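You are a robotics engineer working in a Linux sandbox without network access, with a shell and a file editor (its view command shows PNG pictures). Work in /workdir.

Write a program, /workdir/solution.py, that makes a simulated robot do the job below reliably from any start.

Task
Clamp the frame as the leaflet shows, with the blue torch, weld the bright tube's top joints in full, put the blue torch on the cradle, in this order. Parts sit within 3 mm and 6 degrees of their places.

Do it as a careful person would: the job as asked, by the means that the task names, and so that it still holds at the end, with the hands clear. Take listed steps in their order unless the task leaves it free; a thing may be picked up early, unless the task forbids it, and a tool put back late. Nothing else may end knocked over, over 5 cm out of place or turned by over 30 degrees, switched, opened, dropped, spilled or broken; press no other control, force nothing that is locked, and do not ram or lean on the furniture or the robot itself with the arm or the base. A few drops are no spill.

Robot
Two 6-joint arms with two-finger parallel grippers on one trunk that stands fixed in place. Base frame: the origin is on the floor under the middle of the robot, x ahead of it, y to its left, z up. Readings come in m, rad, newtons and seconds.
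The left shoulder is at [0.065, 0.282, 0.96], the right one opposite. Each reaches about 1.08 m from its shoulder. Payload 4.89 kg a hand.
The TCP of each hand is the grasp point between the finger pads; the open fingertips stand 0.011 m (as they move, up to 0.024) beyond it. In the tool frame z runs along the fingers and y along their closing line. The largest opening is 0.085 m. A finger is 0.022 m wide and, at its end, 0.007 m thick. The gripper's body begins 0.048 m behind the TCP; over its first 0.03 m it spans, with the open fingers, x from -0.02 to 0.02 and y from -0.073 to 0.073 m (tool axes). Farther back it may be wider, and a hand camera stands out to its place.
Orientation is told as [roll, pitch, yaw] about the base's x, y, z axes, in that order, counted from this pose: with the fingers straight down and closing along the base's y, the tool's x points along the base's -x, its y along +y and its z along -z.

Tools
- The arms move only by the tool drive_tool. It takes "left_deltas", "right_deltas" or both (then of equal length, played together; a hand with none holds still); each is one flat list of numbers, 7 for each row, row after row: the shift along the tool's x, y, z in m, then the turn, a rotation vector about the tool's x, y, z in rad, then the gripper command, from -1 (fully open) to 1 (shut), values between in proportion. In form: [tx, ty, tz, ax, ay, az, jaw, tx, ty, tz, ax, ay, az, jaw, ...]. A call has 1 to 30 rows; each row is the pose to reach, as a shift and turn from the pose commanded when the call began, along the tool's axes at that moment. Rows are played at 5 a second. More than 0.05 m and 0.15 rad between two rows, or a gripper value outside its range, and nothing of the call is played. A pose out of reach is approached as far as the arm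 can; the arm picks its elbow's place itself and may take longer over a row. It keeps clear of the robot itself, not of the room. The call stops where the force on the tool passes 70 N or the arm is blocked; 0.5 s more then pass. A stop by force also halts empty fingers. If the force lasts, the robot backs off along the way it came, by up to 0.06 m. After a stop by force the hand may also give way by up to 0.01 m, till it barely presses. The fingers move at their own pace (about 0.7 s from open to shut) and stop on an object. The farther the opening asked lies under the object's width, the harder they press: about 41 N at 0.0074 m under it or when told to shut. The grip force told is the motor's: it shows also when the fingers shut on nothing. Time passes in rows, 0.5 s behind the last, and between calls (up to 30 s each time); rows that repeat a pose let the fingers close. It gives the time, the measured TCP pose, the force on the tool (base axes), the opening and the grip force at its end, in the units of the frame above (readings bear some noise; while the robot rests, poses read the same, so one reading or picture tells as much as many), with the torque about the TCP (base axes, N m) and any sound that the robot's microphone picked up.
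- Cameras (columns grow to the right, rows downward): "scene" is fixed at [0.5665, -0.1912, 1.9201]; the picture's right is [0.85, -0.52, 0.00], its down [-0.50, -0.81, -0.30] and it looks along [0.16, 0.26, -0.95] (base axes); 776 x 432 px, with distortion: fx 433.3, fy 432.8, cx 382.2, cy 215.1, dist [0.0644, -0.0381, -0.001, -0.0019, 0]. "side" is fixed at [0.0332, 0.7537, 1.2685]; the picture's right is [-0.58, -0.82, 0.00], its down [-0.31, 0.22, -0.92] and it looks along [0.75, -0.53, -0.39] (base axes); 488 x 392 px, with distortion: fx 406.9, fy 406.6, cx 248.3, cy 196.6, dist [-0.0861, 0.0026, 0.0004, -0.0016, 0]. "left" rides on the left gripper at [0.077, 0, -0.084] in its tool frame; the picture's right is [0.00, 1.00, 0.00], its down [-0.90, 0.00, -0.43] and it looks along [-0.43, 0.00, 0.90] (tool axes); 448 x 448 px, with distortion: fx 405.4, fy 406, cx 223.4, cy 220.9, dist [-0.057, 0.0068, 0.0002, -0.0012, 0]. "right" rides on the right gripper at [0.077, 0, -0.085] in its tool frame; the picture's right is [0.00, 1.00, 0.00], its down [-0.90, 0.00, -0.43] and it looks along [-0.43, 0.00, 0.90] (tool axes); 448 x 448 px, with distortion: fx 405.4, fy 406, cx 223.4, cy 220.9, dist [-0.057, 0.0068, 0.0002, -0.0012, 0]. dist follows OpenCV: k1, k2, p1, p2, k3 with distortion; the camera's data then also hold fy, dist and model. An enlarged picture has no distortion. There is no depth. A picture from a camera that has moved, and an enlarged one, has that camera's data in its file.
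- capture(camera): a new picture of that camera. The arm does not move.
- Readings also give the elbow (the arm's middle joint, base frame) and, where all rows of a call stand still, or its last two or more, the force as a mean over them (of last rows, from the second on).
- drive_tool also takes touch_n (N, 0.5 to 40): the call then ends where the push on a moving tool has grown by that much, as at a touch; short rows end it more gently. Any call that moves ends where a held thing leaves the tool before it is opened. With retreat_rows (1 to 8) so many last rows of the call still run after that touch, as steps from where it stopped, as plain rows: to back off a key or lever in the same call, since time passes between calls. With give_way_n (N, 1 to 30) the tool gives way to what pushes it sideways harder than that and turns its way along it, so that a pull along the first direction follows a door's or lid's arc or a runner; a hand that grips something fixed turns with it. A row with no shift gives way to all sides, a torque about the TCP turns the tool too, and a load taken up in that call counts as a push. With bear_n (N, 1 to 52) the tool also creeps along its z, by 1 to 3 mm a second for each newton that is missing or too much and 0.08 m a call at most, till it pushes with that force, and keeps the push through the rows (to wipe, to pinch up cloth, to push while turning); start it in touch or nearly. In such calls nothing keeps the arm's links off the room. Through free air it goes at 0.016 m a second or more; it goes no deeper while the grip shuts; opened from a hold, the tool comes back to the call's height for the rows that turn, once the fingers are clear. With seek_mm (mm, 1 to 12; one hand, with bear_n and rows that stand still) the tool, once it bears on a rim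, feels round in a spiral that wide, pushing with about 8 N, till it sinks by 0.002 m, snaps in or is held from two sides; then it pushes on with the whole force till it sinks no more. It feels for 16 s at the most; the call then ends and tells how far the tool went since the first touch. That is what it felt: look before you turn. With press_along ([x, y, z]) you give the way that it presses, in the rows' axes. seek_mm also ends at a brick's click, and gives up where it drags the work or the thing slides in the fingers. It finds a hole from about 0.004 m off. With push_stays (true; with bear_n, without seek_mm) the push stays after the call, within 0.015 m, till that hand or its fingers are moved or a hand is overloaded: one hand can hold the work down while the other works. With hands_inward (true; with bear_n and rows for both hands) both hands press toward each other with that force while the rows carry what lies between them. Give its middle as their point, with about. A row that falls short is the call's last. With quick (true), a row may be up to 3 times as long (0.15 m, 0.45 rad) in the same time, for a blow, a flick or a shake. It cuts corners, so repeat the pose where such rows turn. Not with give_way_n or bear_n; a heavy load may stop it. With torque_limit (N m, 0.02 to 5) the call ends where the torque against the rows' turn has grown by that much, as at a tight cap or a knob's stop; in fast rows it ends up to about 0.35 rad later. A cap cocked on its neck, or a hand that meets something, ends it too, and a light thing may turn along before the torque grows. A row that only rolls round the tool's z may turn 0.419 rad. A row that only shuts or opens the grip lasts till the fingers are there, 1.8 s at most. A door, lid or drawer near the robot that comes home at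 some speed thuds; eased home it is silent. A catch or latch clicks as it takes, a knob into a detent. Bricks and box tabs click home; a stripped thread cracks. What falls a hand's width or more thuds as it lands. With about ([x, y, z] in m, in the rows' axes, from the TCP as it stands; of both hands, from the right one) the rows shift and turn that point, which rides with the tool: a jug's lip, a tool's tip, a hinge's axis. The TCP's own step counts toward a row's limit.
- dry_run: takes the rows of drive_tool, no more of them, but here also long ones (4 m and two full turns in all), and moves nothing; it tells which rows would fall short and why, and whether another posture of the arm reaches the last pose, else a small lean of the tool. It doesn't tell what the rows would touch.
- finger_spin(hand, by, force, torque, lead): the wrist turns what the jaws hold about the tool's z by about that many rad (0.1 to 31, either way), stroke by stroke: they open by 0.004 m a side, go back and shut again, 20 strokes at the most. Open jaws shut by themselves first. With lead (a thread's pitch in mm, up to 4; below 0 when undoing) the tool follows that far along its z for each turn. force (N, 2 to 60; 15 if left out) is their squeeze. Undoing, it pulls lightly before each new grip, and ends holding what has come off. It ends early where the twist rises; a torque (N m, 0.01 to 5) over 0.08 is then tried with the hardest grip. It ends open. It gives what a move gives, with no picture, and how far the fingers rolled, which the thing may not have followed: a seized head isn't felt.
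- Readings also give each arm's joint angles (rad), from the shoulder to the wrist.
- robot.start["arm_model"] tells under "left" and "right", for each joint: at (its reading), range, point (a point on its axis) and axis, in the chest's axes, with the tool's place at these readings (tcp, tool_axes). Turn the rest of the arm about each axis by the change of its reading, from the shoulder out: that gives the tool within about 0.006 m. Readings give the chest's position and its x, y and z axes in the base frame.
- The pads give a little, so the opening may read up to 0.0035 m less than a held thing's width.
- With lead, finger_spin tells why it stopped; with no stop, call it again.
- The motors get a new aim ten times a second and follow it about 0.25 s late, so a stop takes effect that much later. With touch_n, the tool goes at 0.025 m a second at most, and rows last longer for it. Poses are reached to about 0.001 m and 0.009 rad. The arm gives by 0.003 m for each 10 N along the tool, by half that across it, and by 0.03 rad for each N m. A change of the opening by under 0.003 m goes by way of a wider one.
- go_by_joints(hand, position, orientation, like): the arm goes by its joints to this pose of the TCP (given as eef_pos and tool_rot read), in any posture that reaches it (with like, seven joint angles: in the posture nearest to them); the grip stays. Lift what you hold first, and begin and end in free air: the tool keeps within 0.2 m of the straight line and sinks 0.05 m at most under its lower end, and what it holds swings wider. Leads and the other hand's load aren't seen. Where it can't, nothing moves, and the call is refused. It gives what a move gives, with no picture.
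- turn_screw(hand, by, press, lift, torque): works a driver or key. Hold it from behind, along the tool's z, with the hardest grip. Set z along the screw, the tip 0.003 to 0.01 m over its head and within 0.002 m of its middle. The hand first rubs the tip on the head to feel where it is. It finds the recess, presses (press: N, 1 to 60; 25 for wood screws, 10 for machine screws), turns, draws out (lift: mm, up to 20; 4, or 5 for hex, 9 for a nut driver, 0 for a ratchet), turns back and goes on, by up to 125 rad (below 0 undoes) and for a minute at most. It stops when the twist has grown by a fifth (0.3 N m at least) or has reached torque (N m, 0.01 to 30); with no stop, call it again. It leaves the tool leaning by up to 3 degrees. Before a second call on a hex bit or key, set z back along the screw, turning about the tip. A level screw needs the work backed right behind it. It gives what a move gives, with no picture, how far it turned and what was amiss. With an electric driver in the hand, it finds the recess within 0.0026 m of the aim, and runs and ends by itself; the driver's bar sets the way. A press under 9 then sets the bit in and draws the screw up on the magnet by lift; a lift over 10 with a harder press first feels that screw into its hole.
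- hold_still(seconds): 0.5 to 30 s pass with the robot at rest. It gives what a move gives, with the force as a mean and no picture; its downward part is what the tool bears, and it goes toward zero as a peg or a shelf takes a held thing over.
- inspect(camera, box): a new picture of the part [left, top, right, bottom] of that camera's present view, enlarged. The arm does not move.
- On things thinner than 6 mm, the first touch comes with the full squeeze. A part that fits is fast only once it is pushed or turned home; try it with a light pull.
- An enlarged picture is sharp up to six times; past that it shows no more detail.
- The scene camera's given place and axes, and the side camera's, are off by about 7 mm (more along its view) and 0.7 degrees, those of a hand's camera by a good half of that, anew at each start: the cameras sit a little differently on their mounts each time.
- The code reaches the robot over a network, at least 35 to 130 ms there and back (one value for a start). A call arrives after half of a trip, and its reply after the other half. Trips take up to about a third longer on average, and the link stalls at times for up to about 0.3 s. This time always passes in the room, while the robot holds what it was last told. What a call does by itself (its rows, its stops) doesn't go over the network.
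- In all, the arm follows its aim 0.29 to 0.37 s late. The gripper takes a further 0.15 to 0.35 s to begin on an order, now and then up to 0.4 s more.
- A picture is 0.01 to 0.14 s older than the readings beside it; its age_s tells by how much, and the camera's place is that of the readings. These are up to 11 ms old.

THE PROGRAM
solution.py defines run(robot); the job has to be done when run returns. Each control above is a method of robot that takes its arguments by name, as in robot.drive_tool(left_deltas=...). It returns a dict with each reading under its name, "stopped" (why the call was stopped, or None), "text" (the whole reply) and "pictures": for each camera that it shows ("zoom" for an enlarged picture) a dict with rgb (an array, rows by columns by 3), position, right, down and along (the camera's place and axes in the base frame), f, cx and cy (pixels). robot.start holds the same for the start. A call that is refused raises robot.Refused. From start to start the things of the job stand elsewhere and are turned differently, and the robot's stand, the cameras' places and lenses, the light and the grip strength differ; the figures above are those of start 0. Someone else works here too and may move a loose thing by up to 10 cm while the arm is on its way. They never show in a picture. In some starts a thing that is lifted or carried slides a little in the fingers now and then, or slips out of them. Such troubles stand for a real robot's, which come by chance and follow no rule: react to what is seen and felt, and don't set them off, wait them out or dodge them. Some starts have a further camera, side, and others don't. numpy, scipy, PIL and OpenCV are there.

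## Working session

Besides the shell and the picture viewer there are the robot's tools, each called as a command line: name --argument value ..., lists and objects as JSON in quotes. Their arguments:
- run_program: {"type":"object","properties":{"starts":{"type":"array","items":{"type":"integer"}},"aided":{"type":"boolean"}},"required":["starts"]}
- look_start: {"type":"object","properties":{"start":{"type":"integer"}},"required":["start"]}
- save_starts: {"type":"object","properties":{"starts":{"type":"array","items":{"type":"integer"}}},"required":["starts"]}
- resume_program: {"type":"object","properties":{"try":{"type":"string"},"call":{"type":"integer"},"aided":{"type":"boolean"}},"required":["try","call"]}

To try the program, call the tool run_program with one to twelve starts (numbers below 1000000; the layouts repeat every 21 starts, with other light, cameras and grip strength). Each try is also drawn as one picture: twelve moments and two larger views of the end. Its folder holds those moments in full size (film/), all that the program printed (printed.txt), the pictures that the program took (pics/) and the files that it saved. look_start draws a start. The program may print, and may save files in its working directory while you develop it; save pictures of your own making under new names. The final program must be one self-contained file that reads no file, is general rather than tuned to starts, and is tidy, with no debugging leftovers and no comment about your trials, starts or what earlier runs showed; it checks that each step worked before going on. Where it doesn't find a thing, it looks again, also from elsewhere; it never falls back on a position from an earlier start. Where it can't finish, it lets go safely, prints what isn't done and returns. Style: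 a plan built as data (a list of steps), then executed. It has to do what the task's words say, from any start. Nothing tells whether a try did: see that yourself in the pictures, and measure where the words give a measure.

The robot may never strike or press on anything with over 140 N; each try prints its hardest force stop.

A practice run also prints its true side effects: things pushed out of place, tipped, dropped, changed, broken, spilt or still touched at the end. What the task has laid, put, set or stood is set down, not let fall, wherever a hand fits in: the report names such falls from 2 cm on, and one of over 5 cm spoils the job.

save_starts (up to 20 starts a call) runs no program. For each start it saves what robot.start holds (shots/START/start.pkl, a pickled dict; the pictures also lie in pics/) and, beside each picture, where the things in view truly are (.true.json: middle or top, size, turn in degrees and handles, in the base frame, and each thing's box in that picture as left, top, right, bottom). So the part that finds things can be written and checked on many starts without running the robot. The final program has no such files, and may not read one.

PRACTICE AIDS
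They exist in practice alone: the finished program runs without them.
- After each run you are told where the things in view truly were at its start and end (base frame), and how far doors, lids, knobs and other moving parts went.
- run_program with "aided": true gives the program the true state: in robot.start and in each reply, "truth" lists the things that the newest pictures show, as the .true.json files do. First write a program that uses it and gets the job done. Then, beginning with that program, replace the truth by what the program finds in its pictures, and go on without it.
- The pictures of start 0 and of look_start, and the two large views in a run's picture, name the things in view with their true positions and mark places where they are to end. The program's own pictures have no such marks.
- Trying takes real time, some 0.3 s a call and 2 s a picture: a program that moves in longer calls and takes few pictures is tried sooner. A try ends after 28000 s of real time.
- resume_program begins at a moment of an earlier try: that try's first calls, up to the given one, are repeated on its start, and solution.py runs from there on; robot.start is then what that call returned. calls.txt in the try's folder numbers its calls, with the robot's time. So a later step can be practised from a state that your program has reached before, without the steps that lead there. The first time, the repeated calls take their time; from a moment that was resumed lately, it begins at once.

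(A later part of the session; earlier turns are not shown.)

run_program --starts '[72,74,75,76,77,78,79,80,81,71,84,85]'

```text
start 72: the program ran to its end; ended at 783 s after 348 calls; force stops 0; side effects: none; picture: runs/037_start72/film.png
truly, at the start (base frame, m): yellow nest middle [0.676, 0.232, 0.757], turned 0.0 degrees; yellow nest middle [0.676, 0.142, 0.757], turned 0.0 degrees; yellow nest middle [0.656, -0.232, 0.756], turned -108.0 degrees; yellow nest middle [0.835, -0.19, 0.756], turned 104.0 degrees; dark beam middle [0.905, 0.372, 0.752], turned -156.0 degrees; dark beam middle [0.762, 0.513, 0.752], turned 97.0 degrees; bright tube middle [0.72, 0.337, 0.752], turned -159.0 degrees; blue torch middle [0.925, -0.259, 0.806], turned -90.0 degrees; cradle top [0.925, -0.27, 0.813], turned -90.0 degrees; left fixture clamp arm middle [0.817, 0.218, 0.861], turned to 80.0 degrees (shut -2.0, open 82.0); left fixture clamp lever middle [0.817, 0.313, 0.833], turned to 60.0 degrees (shut 0.0, open 60.0); right fixture clamp lever middle [0.817, -0.113, 0.833], turned to 60.0 degrees (shut 0.0, open 60.0); right fixture clamp arm middle [0.817, -0.018, 0.861], turned to 80.0 degrees (shut -2.0, open 82.0)
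truly, at the end (base frame, m): yellow nest middle [0.767, 0.175, 0.776], turned -90.0 degrees; yellow nest middle [0.923, 0.175, 0.776], turned 90.0 degrees; yellow nest middle [0.768, 0.025, 0.776], turned -90.0 degrees; yellow nest middle [0.923, 0.025, 0.776], turned 90.0 degrees; dark beam middle [0.846, 0.024, 0.79], turned 180.0 degrees; dark beam middle [0.845, 0.175, 0.79], turned 0.0 degrees; bright tube middle [0.87, 0.099, 0.79], turned -90.0 degrees; blue torch middle [0.926, -0.259, 0.806], turned -90.0 degrees; cradle top [0.925, -0.27, 0.813], turned -90.0 degrees
truly, parts that move: left fixture clamp arm turns from -2 (shut) to 82 (open) degrees: 80 at the start, 0 to 80 on the way, 0 at the end; left fixture clamp lever turns from 0 (shut) to 60 (open) degrees: 60 at the start, -0 to 60 on the way, 0 at the end; right fixture clamp lever turns from 0 (shut) to 60 (open) degrees: 60 at the start, -0 to 60 on the way, 0 at the end; right fixture clamp arm turns from -2 (shut) to 82 (open) degrees: 80 at the start, 0 to 80 on the way, 0 at the end; blue torch trigger slides from 0 (shut) to 5 (open) mm: -0 at the start, -0 to -0 on the way, -0 at the end; orange welder switch turns from 0 (shut) to 90 (open) degrees: 90 at the start, 90 to 90 on the way, 90 at the end; orange welder dial turns from -120 (shut) to 120 (open) degrees: -0 at the start, -0 to -0 on the way, -0 at the end
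== end   call 348 t 783 real 1622

start 74: the program ran to its end; ended at 1239 s after 532 calls; force stops 0; side effects: none; picture: runs/037_start74/film.png
truly, at the start (base frame, m): yellow nest middle [0.684, 0.209, 0.754], turned 115.0 degrees; yellow nest middle [0.799, 0.237, 0.756], turned 10.0 degrees; yellow nest middle [0.635, -0.296, 0.756], turned -1.0 degrees; yellow nest middle [0.85, -0.245, 0.756], turned 175.0 degrees; dark beam middle [0.95, 0.241, 0.752], turned -169.0 degrees; dark beam middle [0.956, 0.325, 0.752], turned 10.0 degrees; bright tube middle [0.765, 0.432, 0.752], turned -121.0 degrees; blue torch middle [0.925, -0.359, 0.806], turned -90.0 degrees; cradle top [0.925, -0.37, 0.813], turned -90.0 degrees; right fixture clamp lever middle [0.817, -0.213, 0.833], turned to 60.0 degrees (shut 0.0, open 60.0); left fixture clamp arm middle [0.817, 0.118, 0.861], turned to 80.0 degrees (shut -2.0, open 82.0); left fixture clamp lever middle [0.817, 0.213, 0.833], turned to 60.0 degrees (shut 0.0, open 60.0); blue torch trigger middle [0.925, -0.34, 0.853], slid to -0.0 (shut 0.0, open 0.005); right fixture clamp arm middle [0.817, -0.118, 0.861], turned to 80.0 degrees (shut -2.0, open 82.0)
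truly, at the end (base frame, m): yellow nest middle [0.767, 0.075, 0.776], turned -90.0 degrees; yellow nest middle [0.923, 0.075, 0.776], turned 90.0 degrees; yellow nest middle [0.923, -0.075, 0.776], turned 90.0 degrees; yellow nest middle [0.768, -0.075, 0.776], turned -90.0 degrees; dark beam middle [0.846, -0.075, 0.79], turned 0.0 degrees; dark beam middle [0.845, 0.075, 0.79], turned 180.0 degrees; bright tube middle [0.87, 0.001, 0.79], turned -90.0 degrees; blue torch middle [0.925, -0.357, 0.806], turned -90.0 degrees; cradle top [0.925, -0.37, 0.813], turned -90.0 degrees
truly, parts that move: right fixture clamp lever turns from 0 (shut) to 60 (open) degrees: 60 at the start, -0 to 60 on the way, 0 at the end; left fixture clamp arm turns from -2 (shut) to 82 (open) degrees: 80 at the start, 0 to 80 on the way, 0 at the end; left fixture clamp lever turns from 0 (shut) to 60 (open) degrees: 60 at the start, -0 to 60 on the way, 0 at the end; blue torch trigger slides from 0 (shut) to 5 (open) mm: -0 at the start, -0 to 0.4 on the way, -0 at the end; right fixture clamp arm turns from -2 (shut) to 82 (open) degrees: 80 at the start, 0 to 80 on the way, 0 at the end; orange welder switch turns from 0 (shut) to 90 (open) degrees: 90 at the start, 90 to 90 on the way, 90 at the end; orange welder dial turns from -120 (shut) to 120 (open) degrees: -0 at the start, -0 to -0 on the way, -0 at the end
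lay the right beam in its nests: the beam has moved
lay the bright tube in its saddles: stopped in row 13 (left hand): the held thing left the tool; the commanded pose is now the measured one
== end   call 532 t 1239 real 2597

start 75: the program ran to its end; ended at 863 s after 367 calls; force stops 0; side effects: none; picture: runs/037_start75/film.png
truly, at the start (base frame, m): yellow nest middle [0.654, 0.344, 0.756], turned 108.0 degrees; yellow nest middle [0.634, -0.051, 0.754], turned 35.0 degrees; yellow nest middle [0.75, -0.242, 0.756], turned -101.0 degrees; yellow nest middle [0.812, -0.361, 0.756], turned -152.0 degrees; dark beam middle [0.906, 0.192, 0.752], turned 174.0 degrees; dark beam middle [0.955, 0.458, 0.752], turned 74.0 degrees; bright tube middle [0.741, 0.234, 0.752], turned 54.0 degrees; blue torch middle [0.925, -0.359, 0.806], turned -90.0 degrees; cradle top [0.925, -0.37, 0.813], turned -90.0 degrees; left fixture clamp arm middle [0.817, 0.118, 0.861], turned to 80.0 degrees (shut -2.0, open 82.0); left fixture clamp lever middle [0.817, 0.213, 0.833], turned to 60.0 degrees (shut 0.0, open 60.0); right fixture clamp lever middle [0.817, -0.213, 0.833], turned to 60.0 degrees (shut 0.0, open 60.0); right fixture clamp arm middle [0.817, -0.118, 0.861], turned to 80.0 degrees (shut -2.0, open 82.0); blue torch trigger middle [0.925, -0.34, 0.853], slid to -0.0 (shut 0.0, open 0.005)
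truly, at the end (base frame, m): yellow nest middle [0.923, 0.075, 0.776], turned 90.0 degrees; yellow nest middle [0.767, -0.075, 0.776], turned -90.0 degrees; yellow nest middle [0.767, 0.075, 0.776], turned -90.0 degrees; yellow nest middle [0.923, -0.075, 0.776], turned 90.0 degrees; dark beam middle [0.846, 0.074, 0.79], turned 0.0 degrees; dark beam middle [0.845, -0.076, 0.79], turned 0.0 degrees; bright tube middle [0.871, 0.0, 0.79], turned -90.0 degrees; blue torch middle [0.926, -0.358, 0.806], turned -90.0 degrees; cradle top [0.925, -0.37, 0.813], turned -90.0 degrees
truly, parts that move: left fixture clamp arm turns from -2 (shut) to 82 (open) degrees: 80 at the start, 0 to 80 on the way, 0 at the end; left fixture clamp lever turns from 0 (shut) to 60 (open) degrees: 60 at the start, -0 to 60 on the way, 0 at the end; right fixture clamp lever turns from 0 (shut) to 60 (open) degrees: 60 at the start, -0 to 60 on the way, 0 at the end; right fixture clamp arm turns from -2 (shut) to 82 (open) degrees: 80 at the start, 0 to 80 on the way, 0 at the end; blue torch trigger slides from 0 (shut) to 5 (open) mm: -0 at the start, -0 to 0.5 on the way, -0 at the end; orange welder switch turns from 0 (shut) to 90 (open) degrees: 90 at the start, 90 to 90 on the way, 90 at the end; orange welder dial turns from -120 (shut) to 120 (open) degrees: -0 at the start, -0 to -0 on the way, -0 at the end
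== end   call 367 t 862 real 1751

start 76: the program ran to its end; ended at 1123 s after 463 calls; force stops 0; side effects: none; picture: runs/037_start76/film.png
truly, at the start (base frame, m): yellow nest middle [0.643, 0.198, 0.754], turned -56.0 degrees; yellow nest middle [0.749, -0.25, 0.756], turned -143.0 degrees; yellow nest middle [0.854, -0.231, 0.756], turned 49.0 degrees; yellow nest middle [0.714, -0.379, 0.756], turned -123.0 degrees; dark beam middle [0.9, 0.282, 0.752], turned -151.0 degrees; dark beam middle [0.894, 0.429, 0.752], turned 22.0 degrees; bright tube middle [0.743, 0.338, 0.752], turned -88.0 degrees; blue torch middle [0.925, -0.359, 0.806], turned -90.0 degrees; cradle top [0.925, -0.37, 0.813], turned -90.0 degrees; right fixture clamp lever middle [0.817, -0.213, 0.833], turned to 60.0 degrees (shut 0.0, open 60.0); right fixture clamp arm middle [0.817, -0.118, 0.861], turned to 80.0 degrees (shut -2.0, open 82.0); left fixture clamp arm middle [0.817, 0.118, 0.861], turned to 80.0 degrees (shut -2.0, open 82.0); blue torch trigger middle [0.925, -0.34, 0.853], slid to -0.0 (shut 0.0, open 0.005); left fixture clamp lever middle [0.817, 0.213, 0.833], turned to 60.0 degrees (shut 0.0, open 60.0)
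truly, at the end (base frame, m): yellow nest middle [0.767, 0.075, 0.776], turned -90.0 degrees; yellow nest middle [0.923, 0.075, 0.776], turned 90.0 degrees; yellow nest middle [0.923, -0.075, 0.776], turned 90.0 degrees; yellow nest middle [0.767, -0.075, 0.776], turned -90.0 degrees; dark beam middle [0.846, -0.074, 0.79], turned 0.0 degrees; dark beam middle [0.845, 0.075, 0.79], turned 0.0 degrees; bright tube middle [0.87, 0.001, 0.79], turned -90.0 degrees; blue torch middle [0.924, -0.358, 0.806], turned -90.0 degrees; cradle top [0.925, -0.37, 0.813], turned -90.0 degrees
truly, parts that move: right fixture clamp lever turns from 0 (shut) to 60 (open) degrees: 60 at the start, -0 to 60 on the way, 0 at the end; right fixture clamp arm turns from -2 (shut) to 82 (open) degrees: 80 at the start, 0 to 80 on the way, 0 at the end; left fixture clamp arm turns from -2 (shut) to 82 (open) degrees: 80 at the start, 0 to 80 on the way, 0 at the end; blue torch trigger slides from 0 (shut) to 5 (open) mm: -0 at the start, -0 to -0 on the way, -0 at the end; left fixture clamp lever turns from 0 (shut) to 60 (open) degrees: 60 at the start, -0 to 60 on the way, 0 at the end; orange welder switch turns from 0 (shut) to 90 (open) degrees: 90 at the start, 90 to 90 on the way, 90 at the end; orange welder dial turns from -120 (shut) to 120 (open) degrees: -0 at the start, -0 to -0 on the way, -0 at the end
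seat the near right nest: the nest is not where it was seen
== end   call 463 t 1123 real 2263

start 77: the program ran to its end; ended at 851 s after 364 calls; force stops 0; side effects: none; picture: runs/037_start77/film.png
truly, at the start (base frame, m): yellow nest middle [0.676, 0.232, 0.757], turned 0.0 degrees; yellow nest middle [0.636, 0.141, 0.757], turned 88.0 degrees; yellow nest middle [0.837, -0.294, 0.756], turned -82.0 degrees; yellow nest middle [0.797, -0.182, 0.756], turned -82.0 degrees; dark beam middle [0.903, 0.317, 0.752], turned 155.0 degrees; dark beam middle [0.897, 0.511, 0.752], turned 106.0 degrees; bright tube middle [0.7, 0.36, 0.752], turned 177.0 degrees; blue torch middle [0.925, -0.259, 0.806], turned -90.0 degrees; cradle top [0.925, -0.27, 0.813], turned -90.0 degrees; right fixture clamp lever middle [0.817, -0.113, 0.833], turned to 60.0 degrees (shut 0.0, open 60.0); left fixture clamp arm middle [0.817, 0.218, 0.861], turned to 80.0 degrees (shut -2.0, open 82.0); right fixture clamp arm middle [0.817, -0.018, 0.861], turned to 80.0 degrees (shut -2.0, open 82.0); left fixture clamp lever middle [0.817, 0.313, 0.833], turned to 60.0 degrees (shut 0.0, open 60.0); blue torch trigger middle [0.925, -0.24, 0.853], slid to -0.0 (shut 0.0, open 0.005)
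truly, at the end (base frame, m): yellow nest middle [0.923, 0.025, 0.776], turned 90.0 degrees; yellow nest middle [0.923, 0.175, 0.776], turned 90.0 degrees; yellow nest middle [0.767, 0.025, 0.776], turned -90.0 degrees; yellow nest middle [0.767, 0.175, 0.776], turned -90.0 degrees; dark beam middle [0.844, 0.025, 0.79], turned 0.0 degrees; dark beam middle [0.845, 0.175, 0.79], turned 0.0 degrees; bright tube middle [0.87, 0.101, 0.79], turned 90.0 degrees; blue torch middle [0.926, -0.259, 0.806], turned -90.0 degrees; cradle top [0.925, -0.27, 0.813], turned -90.0 degrees
truly, parts that move: right fixture clamp lever turns from 0 (shut) to 60 (open) degrees: 60 at the start, -0 to 60 on the way, 0 at the end; left fixture clamp arm turns from -2 (shut) to 82 (open) degrees: 80 at the start, 0 to 80 on the way, 0 at the end; right fixture clamp arm turns from -2 (shut) to 82 (open) degrees: 80 at the start, 0 to 80 on the way, 0 at the end; left fixture clamp lever turns from 0 (shut) to 60 (open) degrees: 60 at the start, -0 to 60 on the way, 0 at the end; blue torch trigger slides from 0 (shut) to 5 (open) mm: -0 at the start, -0 to -0 on the way, -0 at the end; orange welder switch turns from 0 (shut) to 90 (open) degrees: 90 at the start, 90 to 90 on the way, 90 at the end; orange welder dial turns from -120 (shut) to 120 (open) degrees: -0 at the start, -0 to -0 on the way, -0 at the end
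seat the near right nest: stopped in row 1 (right hand): the held thing left the tool; the commanded pose is now the measured one
== end   call 364 t 851 real 1613

start 78: the program ran to its end; ended at 1017 s after 421 calls; force stops 0; side effects: none; picture: runs/037_start78/film.png
truly, at the start (base frame, m): yellow nest middle [0.637, 0.111, 0.757], turned 92.0 degrees; yellow nest middle [0.806, 0.279, 0.756], turned 64.0 degrees; yellow nest middle [0.741, -0.226, 0.756], turned -140.0 degrees; yellow nest middle [0.817, -0.36, 0.756], turned 56.0 degrees; dark beam middle [1.047, 0.158, 0.752], turned -88.0 degrees; dark beam middle [0.875, 0.426, 0.752], turned 140.0 degrees; bright tube middle [0.684, 0.308, 0.752], turned -156.0 degrees; blue torch middle [0.925, -0.359, 0.806], turned -90.0 degrees; cradle top [0.925, -0.37, 0.813], turned -90.0 degrees; left fixture clamp arm middle [0.817, 0.118, 0.861], turned to 80.0 degrees (shut -2.0, open 82.0); left fixture clamp lever middle [0.817, 0.213, 0.833], turned to 60.0 degrees (shut 0.0, open 60.0); right fixture clamp lever middle [0.817, -0.213, 0.833], turned to 60.0 degrees (shut 0.0, open 60.0); blue torch trigger middle [0.925, -0.34, 0.853], slid to -0.0 (shut 0.0, open 0.005); right fixture clamp arm middle [0.817, -0.118, 0.861], turned to 80.0 degrees (shut -2.0, open 82.0)
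truly, at the end (base frame, m): yellow nest middle [0.767, 0.075, 0.776], turned -90.0 degrees; yellow nest middle [0.922, 0.075, 0.776], turned 90.0 degrees; yellow nest middle [0.767, -0.075, 0.776], turned -90.0 degrees; yellow nest middle [0.923, -0.075, 0.776], turned 90.0 degrees; dark beam middle [0.845, 0.076, 0.79], turned 0.0 degrees; dark beam middle [0.845, -0.075, 0.79], turned 180.0 degrees; bright tube middle [0.87, 0.0, 0.79], turned -90.0 degrees; blue torch middle [0.925, -0.358, 0.806], turned -90.0 degrees; cradle top [0.925, -0.37, 0.813], turned -90.0 degrees
truly, parts that move: left fixture clamp arm turns from -2 (shut) to 82 (open) degrees: 80 at the start, 0 to 80 on the way, 0 at the end; left fixture clamp lever turns from 0 (shut) to 60 (open) degrees: 60 at the start, -0 to 60 on the way, 0 at the end; right fixture clamp lever turns from 0 (shut) to 60 (open) degrees: 60 at the start, -0 to 60 on the way, 0 at the end; blue torch trigger slides from 0 (shut) to 5 (open) mm: -0 at the start, -0 to 0.2 on the way, -0 at the end; right fixture clamp arm turns from -2 (shut) to 82 (open) degrees: 80 at the start, 0 to 80 on the way, 0 at the end; orange welder switch turns from 0 (shut) to 90 (open) degrees: 90 at the start, 90 to 90 on the way, 90 at the end; orange welder dial turns from -120 (shut) to 120 (open) degrees: -0 at the start, -0 to -0 on the way, -0 at the end
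== end   call 421 t 1017 real 2177

start 79: the program ran to its end; ended at 804 s after 342 calls; force stops 0; side effects: none; picture: runs/037_start79/film.png
truly, at the start (base frame, m): yellow nest middle [0.975, 0.225, 0.756], turned -86.0 degrees; yellow nest middle [0.676, -0.008, 0.757], turned 0.0 degrees; yellow nest middle [0.71, -0.204, 0.756], turned -177.0 degrees; yellow nest middle [0.767, -0.367, 0.756], turned 107.0 degrees; dark beam middle [1.019, 0.28, 0.752], turned -2.0 degrees; dark beam middle [0.889, 0.394, 0.752], turned -32.0 degrees; bright tube middle [0.797, 0.209, 0.752], turned -91.0 degrees; blue torch middle [0.925, -0.409, 0.806], turned -90.0 degrees; cradle top [0.925, -0.42, 0.813], turned -90.0 degrees; left fixture clamp arm middle [0.817, 0.068, 0.861], turned to 80.0 degrees (shut -2.0, open 82.0); right fixture clamp lever middle [0.817, -0.263, 0.833], turned to 60.0 degrees (shut 0.0, open 60.0); left fixture clamp lever middle [0.817, 0.163, 0.833], turned to 60.0 degrees (shut 0.0, open 60.0); right fixture clamp arm middle [0.817, -0.168, 0.861], turned to 80.0 degrees (shut -2.0, open 82.0); blue torch trigger middle [0.925, -0.39, 0.853], slid to -0.0 (shut 0.0, open 0.005)
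truly, at the end (base frame, m): yellow nest middle [0.767, 0.025, 0.776], turned -90.0 degrees; yellow nest middle [0.923, 0.025, 0.776], turned 90.0 degrees; yellow nest middle [0.767, -0.125, 0.776], turned -90.0 degrees; yellow nest middle [0.923, -0.125, 0.776], turned 90.0 degrees; dark beam middle [0.845, -0.125, 0.79], turned 0.0 degrees; dark beam middle [0.846, 0.025, 0.79], turned 0.0 degrees; bright tube middle [0.87, -0.05, 0.79], turned -90.0 degrees; blue torch middle [0.926, -0.408, 0.806], turned -90.0 degrees; cradle top [0.925, -0.42, 0.813], turned -90.0 degrees
truly, parts that move: left fixture clamp arm turns from -2 (shut) to 82 (open) degrees: 80 at the start, 0 to 80 on the way, 0 at the end; right fixture clamp lever turns from 0 (shut) to 60 (open) degrees: 60 at the start, -0 to 60 on the way, 0 at the end; left fixture clamp lever turns from 0 (shut) to 60 (open) degrees: 60 at the start, -0 to 60 on the way, 0 at the end; right fixture clamp arm turns from -2 (shut) to 82 (open) degrees: 80 at the start, 0 to 80 on the way, 0 at the end; blue torch trigger slides from 0 (shut) to 5 (open) mm: -0 at the start, -0 to -0 on the way, -0 at the end; orange welder switch turns from 0 (shut) to 90 (open) degrees: 90 at the start, 90 to 90 on the way, 90 at the end; orange welder dial turns from -120 (shut) to 120 (open) degrees: -0 at the start, -0 to -0 on the way, -0 at the end
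== end   call 342 t 804 real 1647

start 80: the program ran to its end; ended at 912 s after 382 calls; force stops 0; side effects: none; picture: runs/037_start80/film.png
truly, at the start (base frame, m): yellow nest middle [0.637, 0.127, 0.754], turned 2.0 degrees; yellow nest middle [0.636, -0.066, 0.754], turned 30.0 degrees; yellow nest middle [0.693, -0.208, 0.756], turned -147.0 degrees; yellow nest middle [0.82, -0.239, 0.756], turned 0.0 degrees; dark beam middle [0.92, 0.22, 0.752], turned 176.0 degrees; dark beam middle [0.694, 0.368, 0.752], turned 61.0 degrees; bright tube middle [0.843, 0.479, 0.752], turned -47.0 degrees; blue torch middle [0.925, -0.359, 0.806], turned -90.0 degrees; cradle top [0.925, -0.37, 0.813], turned -90.0 degrees; left fixture clamp lever middle [0.817, 0.213, 0.833], turned to 60.0 degrees (shut 0.0, open 60.0); left fixture clamp arm middle [0.817, 0.118, 0.861], turned to 80.0 degrees (shut -2.0, open 82.0); right fixture clamp lever middle [0.817, -0.213, 0.833], turned to 60.0 degrees (shut 0.0, open 60.0); right fixture clamp arm middle [0.817, -0.118, 0.861], turned to 80.0 degrees (shut -2.0, open 82.0); blue torch trigger middle [0.925, -0.34, 0.853], slid to -0.0 (shut 0.0, open 0.005)
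truly, at the end (base frame, m): yellow nest middle [0.767, 0.075, 0.776], turned -90.0 degrees; yellow nest middle [0.923, -0.075, 0.776], turned 90.0 degrees; yellow nest middle [0.923, 0.075, 0.776], turned 90.0 degrees; yellow nest middle [0.767, -0.075, 0.776], turned -90.0 degrees; dark beam middle [0.846, 0.075, 0.79], turned -180.0 degrees; dark beam middle [0.845, -0.075, 0.79], turned 0.0 degrees; bright tube middle [0.871, 0.001, 0.79], turned -90.0 degrees; blue torch middle [0.926, -0.358, 0.806], turned -90.0 degrees; cradle top [0.925, -0.37, 0.813], turned -90.0 degrees
truly, parts that move: left fixture clamp lever turns from 0 (shut) to 60 (open) degrees: 60 at the start, -0 to 60 on the way, 0 at the end; left fixture clamp arm turns from -2 (shut) to 82 (open) degrees: 80 at the start, 0 to 80 on the way, 0 at the end; right fixture clamp lever turns from 0 (shut) to 60 (open) degrees: 60 at the start, -0 to 60 on the way, 0 at the end; right fixture clamp arm turns from -2 (shut) to 82 (open) degrees: 80 at the start, 0 to 80 on the way, 0 at the end; blue torch trigger slides from 0 (shut) to 5 (open) mm: -0 at the start, -0 to -0 on the way, -0 at the end; orange welder switch turns from 0 (shut) to 90 (open) degrees: 90 at the start, 90 to 90 on the way, 90 at the end; orange welder dial turns from -120 (shut) to 120 (open) degrees: -0 at the start, -0 to -0 on the way, -0 at the end
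seat the far left nest: stopped in row 1 (left hand): the held thing left the tool; the commanded pose is now the measured one
== end   call 382 t 912 real 1761

start 81: the program ran to its end; ended at 864 s after 386 calls; force stops 0; side effects: none; picture: runs/037_start81/film.png
truly, at the start (base frame, m): yellow nest middle [0.936, 0.461, 0.756], turned -100.0 degrees; yellow nest middle [0.742, -0.174, 0.756], turned 78.0 degrees; yellow nest middle [0.726, 0.002, 0.757], turned 0.0 degrees; yellow nest middle [0.816, -0.16, 0.756], turned 108.0 degrees; dark beam middle [0.959, 0.32, 0.752], turned -3.0 degrees; dark beam middle [0.905, 0.389, 0.752], turned 170.0 degrees; bright tube middle [0.749, 0.291, 0.752], turned 47.0 degrees; blue torch middle [0.975, -0.309, 0.806], turned -90.0 degrees; cradle top [0.975, -0.32, 0.813], turned -90.0 degrees; right fixture clamp lever middle [0.867, -0.163, 0.833], turned to 60.0 degrees (shut 0.0, open 60.0); right fixture clamp arm middle [0.867, -0.068, 0.861], turned to 80.0 degrees (shut -2.0, open 82.0); blue torch trigger middle [0.975, -0.29, 0.853], slid to -0.0 (shut 0.0, open 0.005); left fixture clamp arm middle [0.867, 0.168, 0.861], turned to 80.0 degrees (shut -2.0, open 82.0); left fixture clamp lever middle [0.867, 0.263, 0.833], turned to 60.0 degrees (shut 0.0, open 60.0)
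truly, at the end (base frame, m): yellow nest middle [0.817, -0.025, 0.776], turned -90.0 degrees; yellow nest middle [0.972, 0.125, 0.776], turned 90.0 degrees; yellow nest middle [0.817, 0.125, 0.776], turned -90.0 degrees; yellow nest middle [0.973, -0.025, 0.776], turned 90.0 degrees; dark beam middle [0.895, 0.125, 0.79], turned 0.0 degrees; dark beam middle [0.895, -0.025, 0.79], turned 180.0 degrees; bright tube middle [0.921, 0.049, 0.79], turned 90.0 degrees; blue torch middle [0.975, -0.308, 0.806], turned -91.0 degrees; cradle top [0.975, -0.32, 0.813], turned -90.0 degrees
truly, parts that move: right fixture clamp lever turns from 0 (shut) to 60 (open) degrees: 60 at the start, -0 to 60 on the way, 0 at the end; right fixture clamp arm turns from -2 (shut) to 82 (open) degrees: 80 at the start, 0 to 80 on the way, 0 at the end; blue torch trigger slides from 0 (shut) to 5 (open) mm: -0 at the start, -0 to -0 on the way, -0 at the end; left fixture clamp arm turns from -2 (shut) to 82 (open) degrees: 80 at the start, 0 to 80 on the way, 0 at the end; left fixture clamp lever turns from 0 (shut) to 60 (open) degrees: 60 at the start, -0 to 60 on the way, 0 at the end; orange welder switch turns from 0 (shut) to 90 (open) degrees: 90 at the start, 90 to 90 on the way, 90 at the end; orange welder dial turns from -120 (shut) to 120 (open) degrees: -0 at the start, -0 to -0 on the way, -0 at the end
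seat the far left nest: stopped in row 5 (left hand): the held thing left the tool; the commanded pose is now the measured one
lay the bright tube in its saddles: the tube has moved
== end   call 386 t 864 real 1720

start 71: the program ran to its end; ended at 924 s after 393 calls; force stops 0; side effects: none; picture: runs/037_start71/film.png
truly, at the start (base frame, m): yellow nest middle [0.895, 0.311, 0.756], turned -116.0 degrees; yellow nest middle [0.632, 0.117, 0.756], turned 7.0 degrees; yellow nest middle [0.705, -0.261, 0.756], turned -126.0 degrees; yellow nest middle [0.789, -0.359, 0.756], turned -6.0 degrees; dark beam middle [0.737, 0.354, 0.752], turned -175.0 degrees; dark beam middle [0.844, 0.465, 0.752], turned 143.0 degrees; bright tube middle [0.753, 0.252, 0.752], turned -178.0 degrees; blue torch middle [0.925, -0.309, 0.806], turned -90.0 degrees; cradle top [0.925, -0.32, 0.813], turned -90.0 degrees; left fixture clamp arm middle [0.817, 0.168, 0.861], turned to 80.0 degrees (shut -2.0, open 82.0); left fixture clamp lever middle [0.817, 0.263, 0.833], turned to 60.0 degrees (shut 0.0, open 60.0); right fixture clamp lever middle [0.817, -0.163, 0.833], turned to 60.0 degrees (shut 0.0, open 60.0); right fixture clamp arm middle [0.817, -0.068, 0.861], turned to 80.0 degrees (shut -2.0, open 82.0)
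truly, at the end (base frame, m): yellow nest middle [0.767, -0.025, 0.776], turned -90.0 degrees; yellow nest middle [0.923, 0.125, 0.776], turned 90.0 degrees; yellow nest middle [0.923, -0.025, 0.776], turned 90.0 degrees; yellow nest middle [0.767, 0.125, 0.776], turned -90.0 degrees; dark beam middle [0.845, -0.025, 0.79], turned 180.0 degrees; dark beam middle [0.844, 0.126, 0.79], turned -180.0 degrees; bright tube middle [0.87, 0.051, 0.79], turned 90.0 degrees; blue torch middle [0.926, -0.308, 0.806], turned -90.0 degrees; cradle top [0.925, -0.32, 0.813], turned -90.0 degrees
truly, parts that move: left fixture clamp arm turns from -2 (shut) to 82 (open) degrees: 80 at the start, 0 to 80 on the way, 0 at the end; left fixture clamp lever turns from 0 (shut) to 60 (open) degrees: 60 at the start, -0 to 60 on the way, 0 at the end; right fixture clamp lever turns from 0 (shut) to 60 (open) degrees: 60 at the start, -0 to 60 on the way, 0 at the end; right fixture clamp arm turns from -2 (shut) to 82 (open) degrees: 80 at the start, 0 to 80 on the way, 0 at the end; blue torch trigger slides from 0 (shut) to 5 (open) mm: -0 at the start, -0 to 0.3 on the way, -0 at the end; orange welder switch turns from 0 (shut) to 90 (open) degrees: 90 at the start, 90 to 90 on the way, 90 at the end; orange welder dial turns from -120 (shut) to 120 (open) degrees: -0 at the start, -0 to -0 on the way, -0 at the end
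seat the near right nest: the nest has moved
lay the bright tube in its saddles: stopped in row 12 (left hand): the held thing left the tool; the commanded pose is now the measured one
== end   call 393 t 924 real 1826

start 84: the program ran to its end; ended at 783 s after 345 calls; force stops 0; side effects: none; picture: runs/037_start84/film.png
truly, at the start (base frame, m): yellow nest middle [0.671, 0.374, 0.756], turned -94.0 degrees; yellow nest middle [0.637, 0.136, 0.754], turned 10.0 degrees; yellow nest middle [0.684, 0.306, 0.756], turned -89.0 degrees; yellow nest middle [0.771, -0.178, 0.756], turned -105.0 degrees; dark beam middle [0.833, 0.452, 0.752], turned 153.0 degrees; dark beam middle [0.915, 0.582, 0.752], turned -172.0 degrees; bright tube middle [0.677, 0.494, 0.752], turned 114.0 degrees; blue torch middle [0.925, -0.259, 0.806], turned -90.0 degrees; cradle top [0.925, -0.27, 0.813], turned -90.0 degrees; right fixture clamp arm middle [0.817, -0.018, 0.861], turned to 80.0 degrees (shut -2.0, open 82.0); right fixture clamp lever middle [0.817, -0.113, 0.833], turned to 60.0 degrees (shut 0.0, open 60.0); left fixture clamp lever middle [0.817, 0.313, 0.833], turned to 60.0 degrees (shut 0.0, open 60.0); left fixture clamp arm middle [0.817, 0.218, 0.861], turned to 80.0 degrees (shut -2.0, open 82.0)
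truly, at the end (base frame, m): yellow nest middle [0.923, 0.175, 0.776], turned 90.0 degrees; yellow nest middle [0.768, 0.175, 0.776], turned -90.0 degrees; yellow nest middle [0.923, 0.025, 0.776], turned 90.0 degrees; yellow nest middle [0.767, 0.025, 0.776], turned -90.0 degrees; dark beam middle [0.846, 0.025, 0.79], turned 180.0 degrees; dark beam middle [0.845, 0.175, 0.79], turned -180.0 degrees; bright tube middle [0.87, 0.101, 0.79], turned 90.0 degrees; blue torch middle [0.926, -0.258, 0.806], turned -90.0 degrees; cradle top [0.925, -0.27, 0.813], turned -90.0 degrees
truly, parts that move: right fixture clamp arm turns from -2 (shut) to 82 (open) degrees: 80 at the start, 0 to 80 on the way, 0 at the end; right fixture clamp lever turns from 0 (shut) to 60 (open) degrees: 60 at the start, -0 to 60 on the way, 0 at the end; left fixture clamp lever turns from 0 (shut) to 60 (open) degrees: 60 at the start, -0 to 60 on the way, 0 at the end; left fixture clamp arm turns from -2 (shut) to 82 (open) degrees: 80 at the start, 0 to 80 on the way, 0 at the end; blue torch trigger slides from 0 (shut) to 5 (open) mm: -0 at the start, -0 to -0 on the way, -0 at the end; orange welder switch turns from 0 (shut) to 90 (open) degrees: 90 at the start, 90 to 90 on the way, 90 at the end; orange welder dial turns from -120 (shut) to 120 (open) degrees: -0 at the start, -0 to -0 on the way, -0 at the end
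== end   call 345 t 783 real 1558

start 85: the program ran to its end; ended at 842 s after 366 calls; force stops 0; side effects: none; picture: runs/037_start85/film.png
truly, at the start (base frame, m): yellow nest middle [0.695, 0.396, 0.756], turned -89.0 degrees; yellow nest middle [0.639, 0.084, 0.757], turned 57.0 degrees; yellow nest middle [0.712, -0.031, 0.756], turned 0.0 degrees; yellow nest middle [0.743, -0.314, 0.756], turned -1.0 degrees; dark beam middle [0.928, 0.328, 0.752], turned 160.0 degrees; dark beam middle [0.905, 0.523, 0.752], turned 135.0 degrees; bright tube middle [0.739, 0.291, 0.752], turned 122.0 degrees; blue torch middle [0.925, -0.309, 0.806], turned -90.0 degrees; cradle top [0.925, -0.32, 0.813], turned -90.0 degrees; left fixture clamp lever middle [0.817, 0.263, 0.833], turned to 60.0 degrees (shut 0.0, open 60.0); left fixture clamp arm middle [0.817, 0.168, 0.861], turned to 80.0 degrees (shut -2.0, open 82.0); right fixture clamp lever middle [0.817, -0.163, 0.833], turned to 60.0 degrees (shut 0.0, open 60.0); right fixture clamp arm middle [0.817, -0.068, 0.861], turned to 80.0 degrees (shut -2.0, open 82.0); blue torch trigger middle [0.925, -0.29, 0.853], slid to -0.0 (shut 0.0, open 0.005)
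truly, at the end (base frame, m): yellow nest middle [0.923, 0.125, 0.776], turned 90.0 degrees; yellow nest middle [0.768, 0.125, 0.776], turned -90.0 degrees; yellow nest middle [0.767, -0.025, 0.776], turned -90.0 degrees; yellow nest middle [0.923, -0.025, 0.776], turned 90.0 degrees; dark beam middle [0.845, -0.025, 0.79], turned -180.0 degrees; dark beam middle [0.845, 0.126, 0.79], turned 180.0 degrees; bright tube middle [0.87, 0.05, 0.79], turned 90.0 degrees; blue torch middle [0.926, -0.309, 0.806], turned -90.0 degrees; cradle top [0.925, -0.32, 0.813], turned -90.0 degrees
truly, parts that move: left fixture clamp lever turns from 0 (shut) to 60 (open) degrees: 60 at the start, -0 to 60 on the way, 0 at the end; left fixture clamp arm turns from -2 (shut) to 82 (open) degrees: 80 at the start, 0 to 80 on the way, 0 at the end; right fixture clamp lever turns from 0 (shut) to 60 (open) degrees: 60 at the start, -0 to 60 on the way, 0 at the end; right fixture clamp arm turns from -2 (shut) to 82 (open) degrees: 80 at the start, 0 to 80 on the way, 0 at the end; blue torch trigger slides from 0 (shut) to 5 (open) mm: -0 at the start, -0 to -0 on the way, -0 at the end; orange welder switch turns from 0 (shut) to 90 (open) degrees: 90 at the start, 90 to 90 on the way, 90 at the end; orange welder dial turns from -120 (shut) to 120 (open) degrees: -0 at the start, -0 to -0 on the way, -0 at the end
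== end   call 366 t 842 real 1770
```

```bash
cd /workdir; timeout 500 python3 dev/t_beads.py 037; for s in 71 72 74 75 76 77 78 79 80 81 84 85; do echo "== $s off-aims: $(grep -c 'off aim' runs/037_start$s/trace.txt) picks $(grep -c '^  grip' runs/037_start$s/trace.txt)"; sed -n '/== 11/,$p' runs/037_start$s/trace.txt | grep -h "start \[\|  slid\|bead" | sed -E 's/(\[ *[-0-9.]+ +[-0-9.]+ +[-0-9.]+)[^]]*\].*/\1]/; s/np.float64//g; s/, np.False_//' | tr -s ' ' | paste -sd'|' | cut -c1-600; done
```

```text
== 71 off-aims: 2 picks 9
 slid [-2.35 0.62 -1.28]| slid [-2.55 0.16 -1.36]| start [-0.41 0.34 -0.88]| bead 1 ([]) 127| slid [-1.1 0.01 -0.69]| start [ 0.37 -0.88 0.52]| bead -1 ([]) 135
== 72 off-aims: 2 picks 8
 slid [-0.38 -0.07 -0.27]| start [-0.01 -0.38 -0.76]| bead 1 ([]) 109| slid [-0.7 -0.14 -0.31]| start [-0.83 -0.09 -0.68]| bead -1 ([]) 117
== 74 off-aims: 3 picks 12
 slid [ 0.36 0.21 0.4]| start [-0.48 0.87 -0.7]| bead 1 ([]) 141| slid [ 0.89 -0.12 0.68]| start [ 0.16 -0.06 -0.72]| bead -1 ([((-11.75), (4.75))]) 149| slid [ 0.47 0.02 0.39]| start [-0.99 -0.13 -0.26]| bead -1 ([((-11.75), (-11.0))]) 157| slid [ 0.45 0.08 0.36]| start [-1.01 0.15 -0.81]| bead -1 ([((-11.75), (-11.25))]) 165| slid [ 8.08 -0.22 4.27]| slid [ 0.52 0.28 0.45]| start [-1.26 0.18 -0.12]| bead -1 ([]) 179
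== 75 off-aims: 2 picks 9
 slid [-0.03 0.16 0.11]| start [-0.28 0.42 -1.08]| bead 1 ([]) 114| slid [-0.59 -0.11 -0.45]| start [ 0.46 1.78 -0.65]| bead -1 ([]) 122
== 76 off-aims: 8 picks 12
 slid [ 0.19 0.23 0.22]| start [-1.16 -2.6 -1.09]| bead 1 ([]) 142| slid [ 0.07 -0.03 0.15]| start [-0.68 0.79 -0.43]| bead -1 ([]) 150
== 77 off-aims: 2 picks 9
 slid [-0.46 -0.33 -0.27]| start [-0.56 0.99 -0.3]| bead 1 ([]) 115| slid [-0.21 -0.22 -0.22]| start [-0.68 0.27 -0.46]| bead -1 ([]) 123
== 78 off-aims: 2 picks 8
 slid [ 7.42 -0.32 4.43]| slid [ 8.66 -0.19 4.48]| slid [ 0.53 0.39 0.14]| start [-0.95 -0.68 -0.86]| bead 1 ([]) 123| slid [-1.15 -0.01 -0.76]| start [-1.05 -0.08 0.04]| bead -1 ([((2.5), (11.75))]) 131| slid [-1.25 0.3 -0.66]| start [ 0.24 -0.57 -1.28]| bead -1 ([]) 139
== 79 off-aims: 3 picks 8
 slid [ 0.14 0.11 0.03]| start [-0.85 0.56 -0.47]| bead 1 ([]) 107| slid [ 0.42 0.01 0.28]| start [-0.39 -0.01 -1.5]| bead -1 ([]) 115
== 80 off-aims: 2 picks 10
 slid [ 0.47 0.11 0.25]| start [-0.92 -0.02 -0.95]| bead 1 ([]) 118| slid [ 0.02 -0.09 0.06]| start [-0.82 0.83 -0.44]| bead -1 ([]) 126
== 81 off-aims: 2 picks 9
 slid [-2.11 -0.36 -1.48]| slid [-1.18 -0.06 -0.85]| start [ 0.46 0.65 -0.63]| bead 1 ([]) 126| slid [ 0.73 -0.31 0.33]| start [-1.03 0.08 -1.04]| bead -1 ([]) 134
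== 84 off-aims: 2 picks 8
 slid [-0.7 -0.16 -0.35]| start [-1. -0.69 -0.68]| bead 1 ([]) 108| slid [-1.05 -0.19 -0.56]| start [ 0.02 -0.37 -0.25]| bead -1 ([]) 116
== 85 off-aims: 2 picks 8
 slid [-2.23 0.36 -1.53]| slid [-1.3 0.08 -0.96]| start [-0.49 -0.29 -0.68]| bead 1 ([]) 115| slid [-0.6 0.16 -0.44]| start [-0.01 -0.55 -1.66]| bead -1 ([]) 123
```

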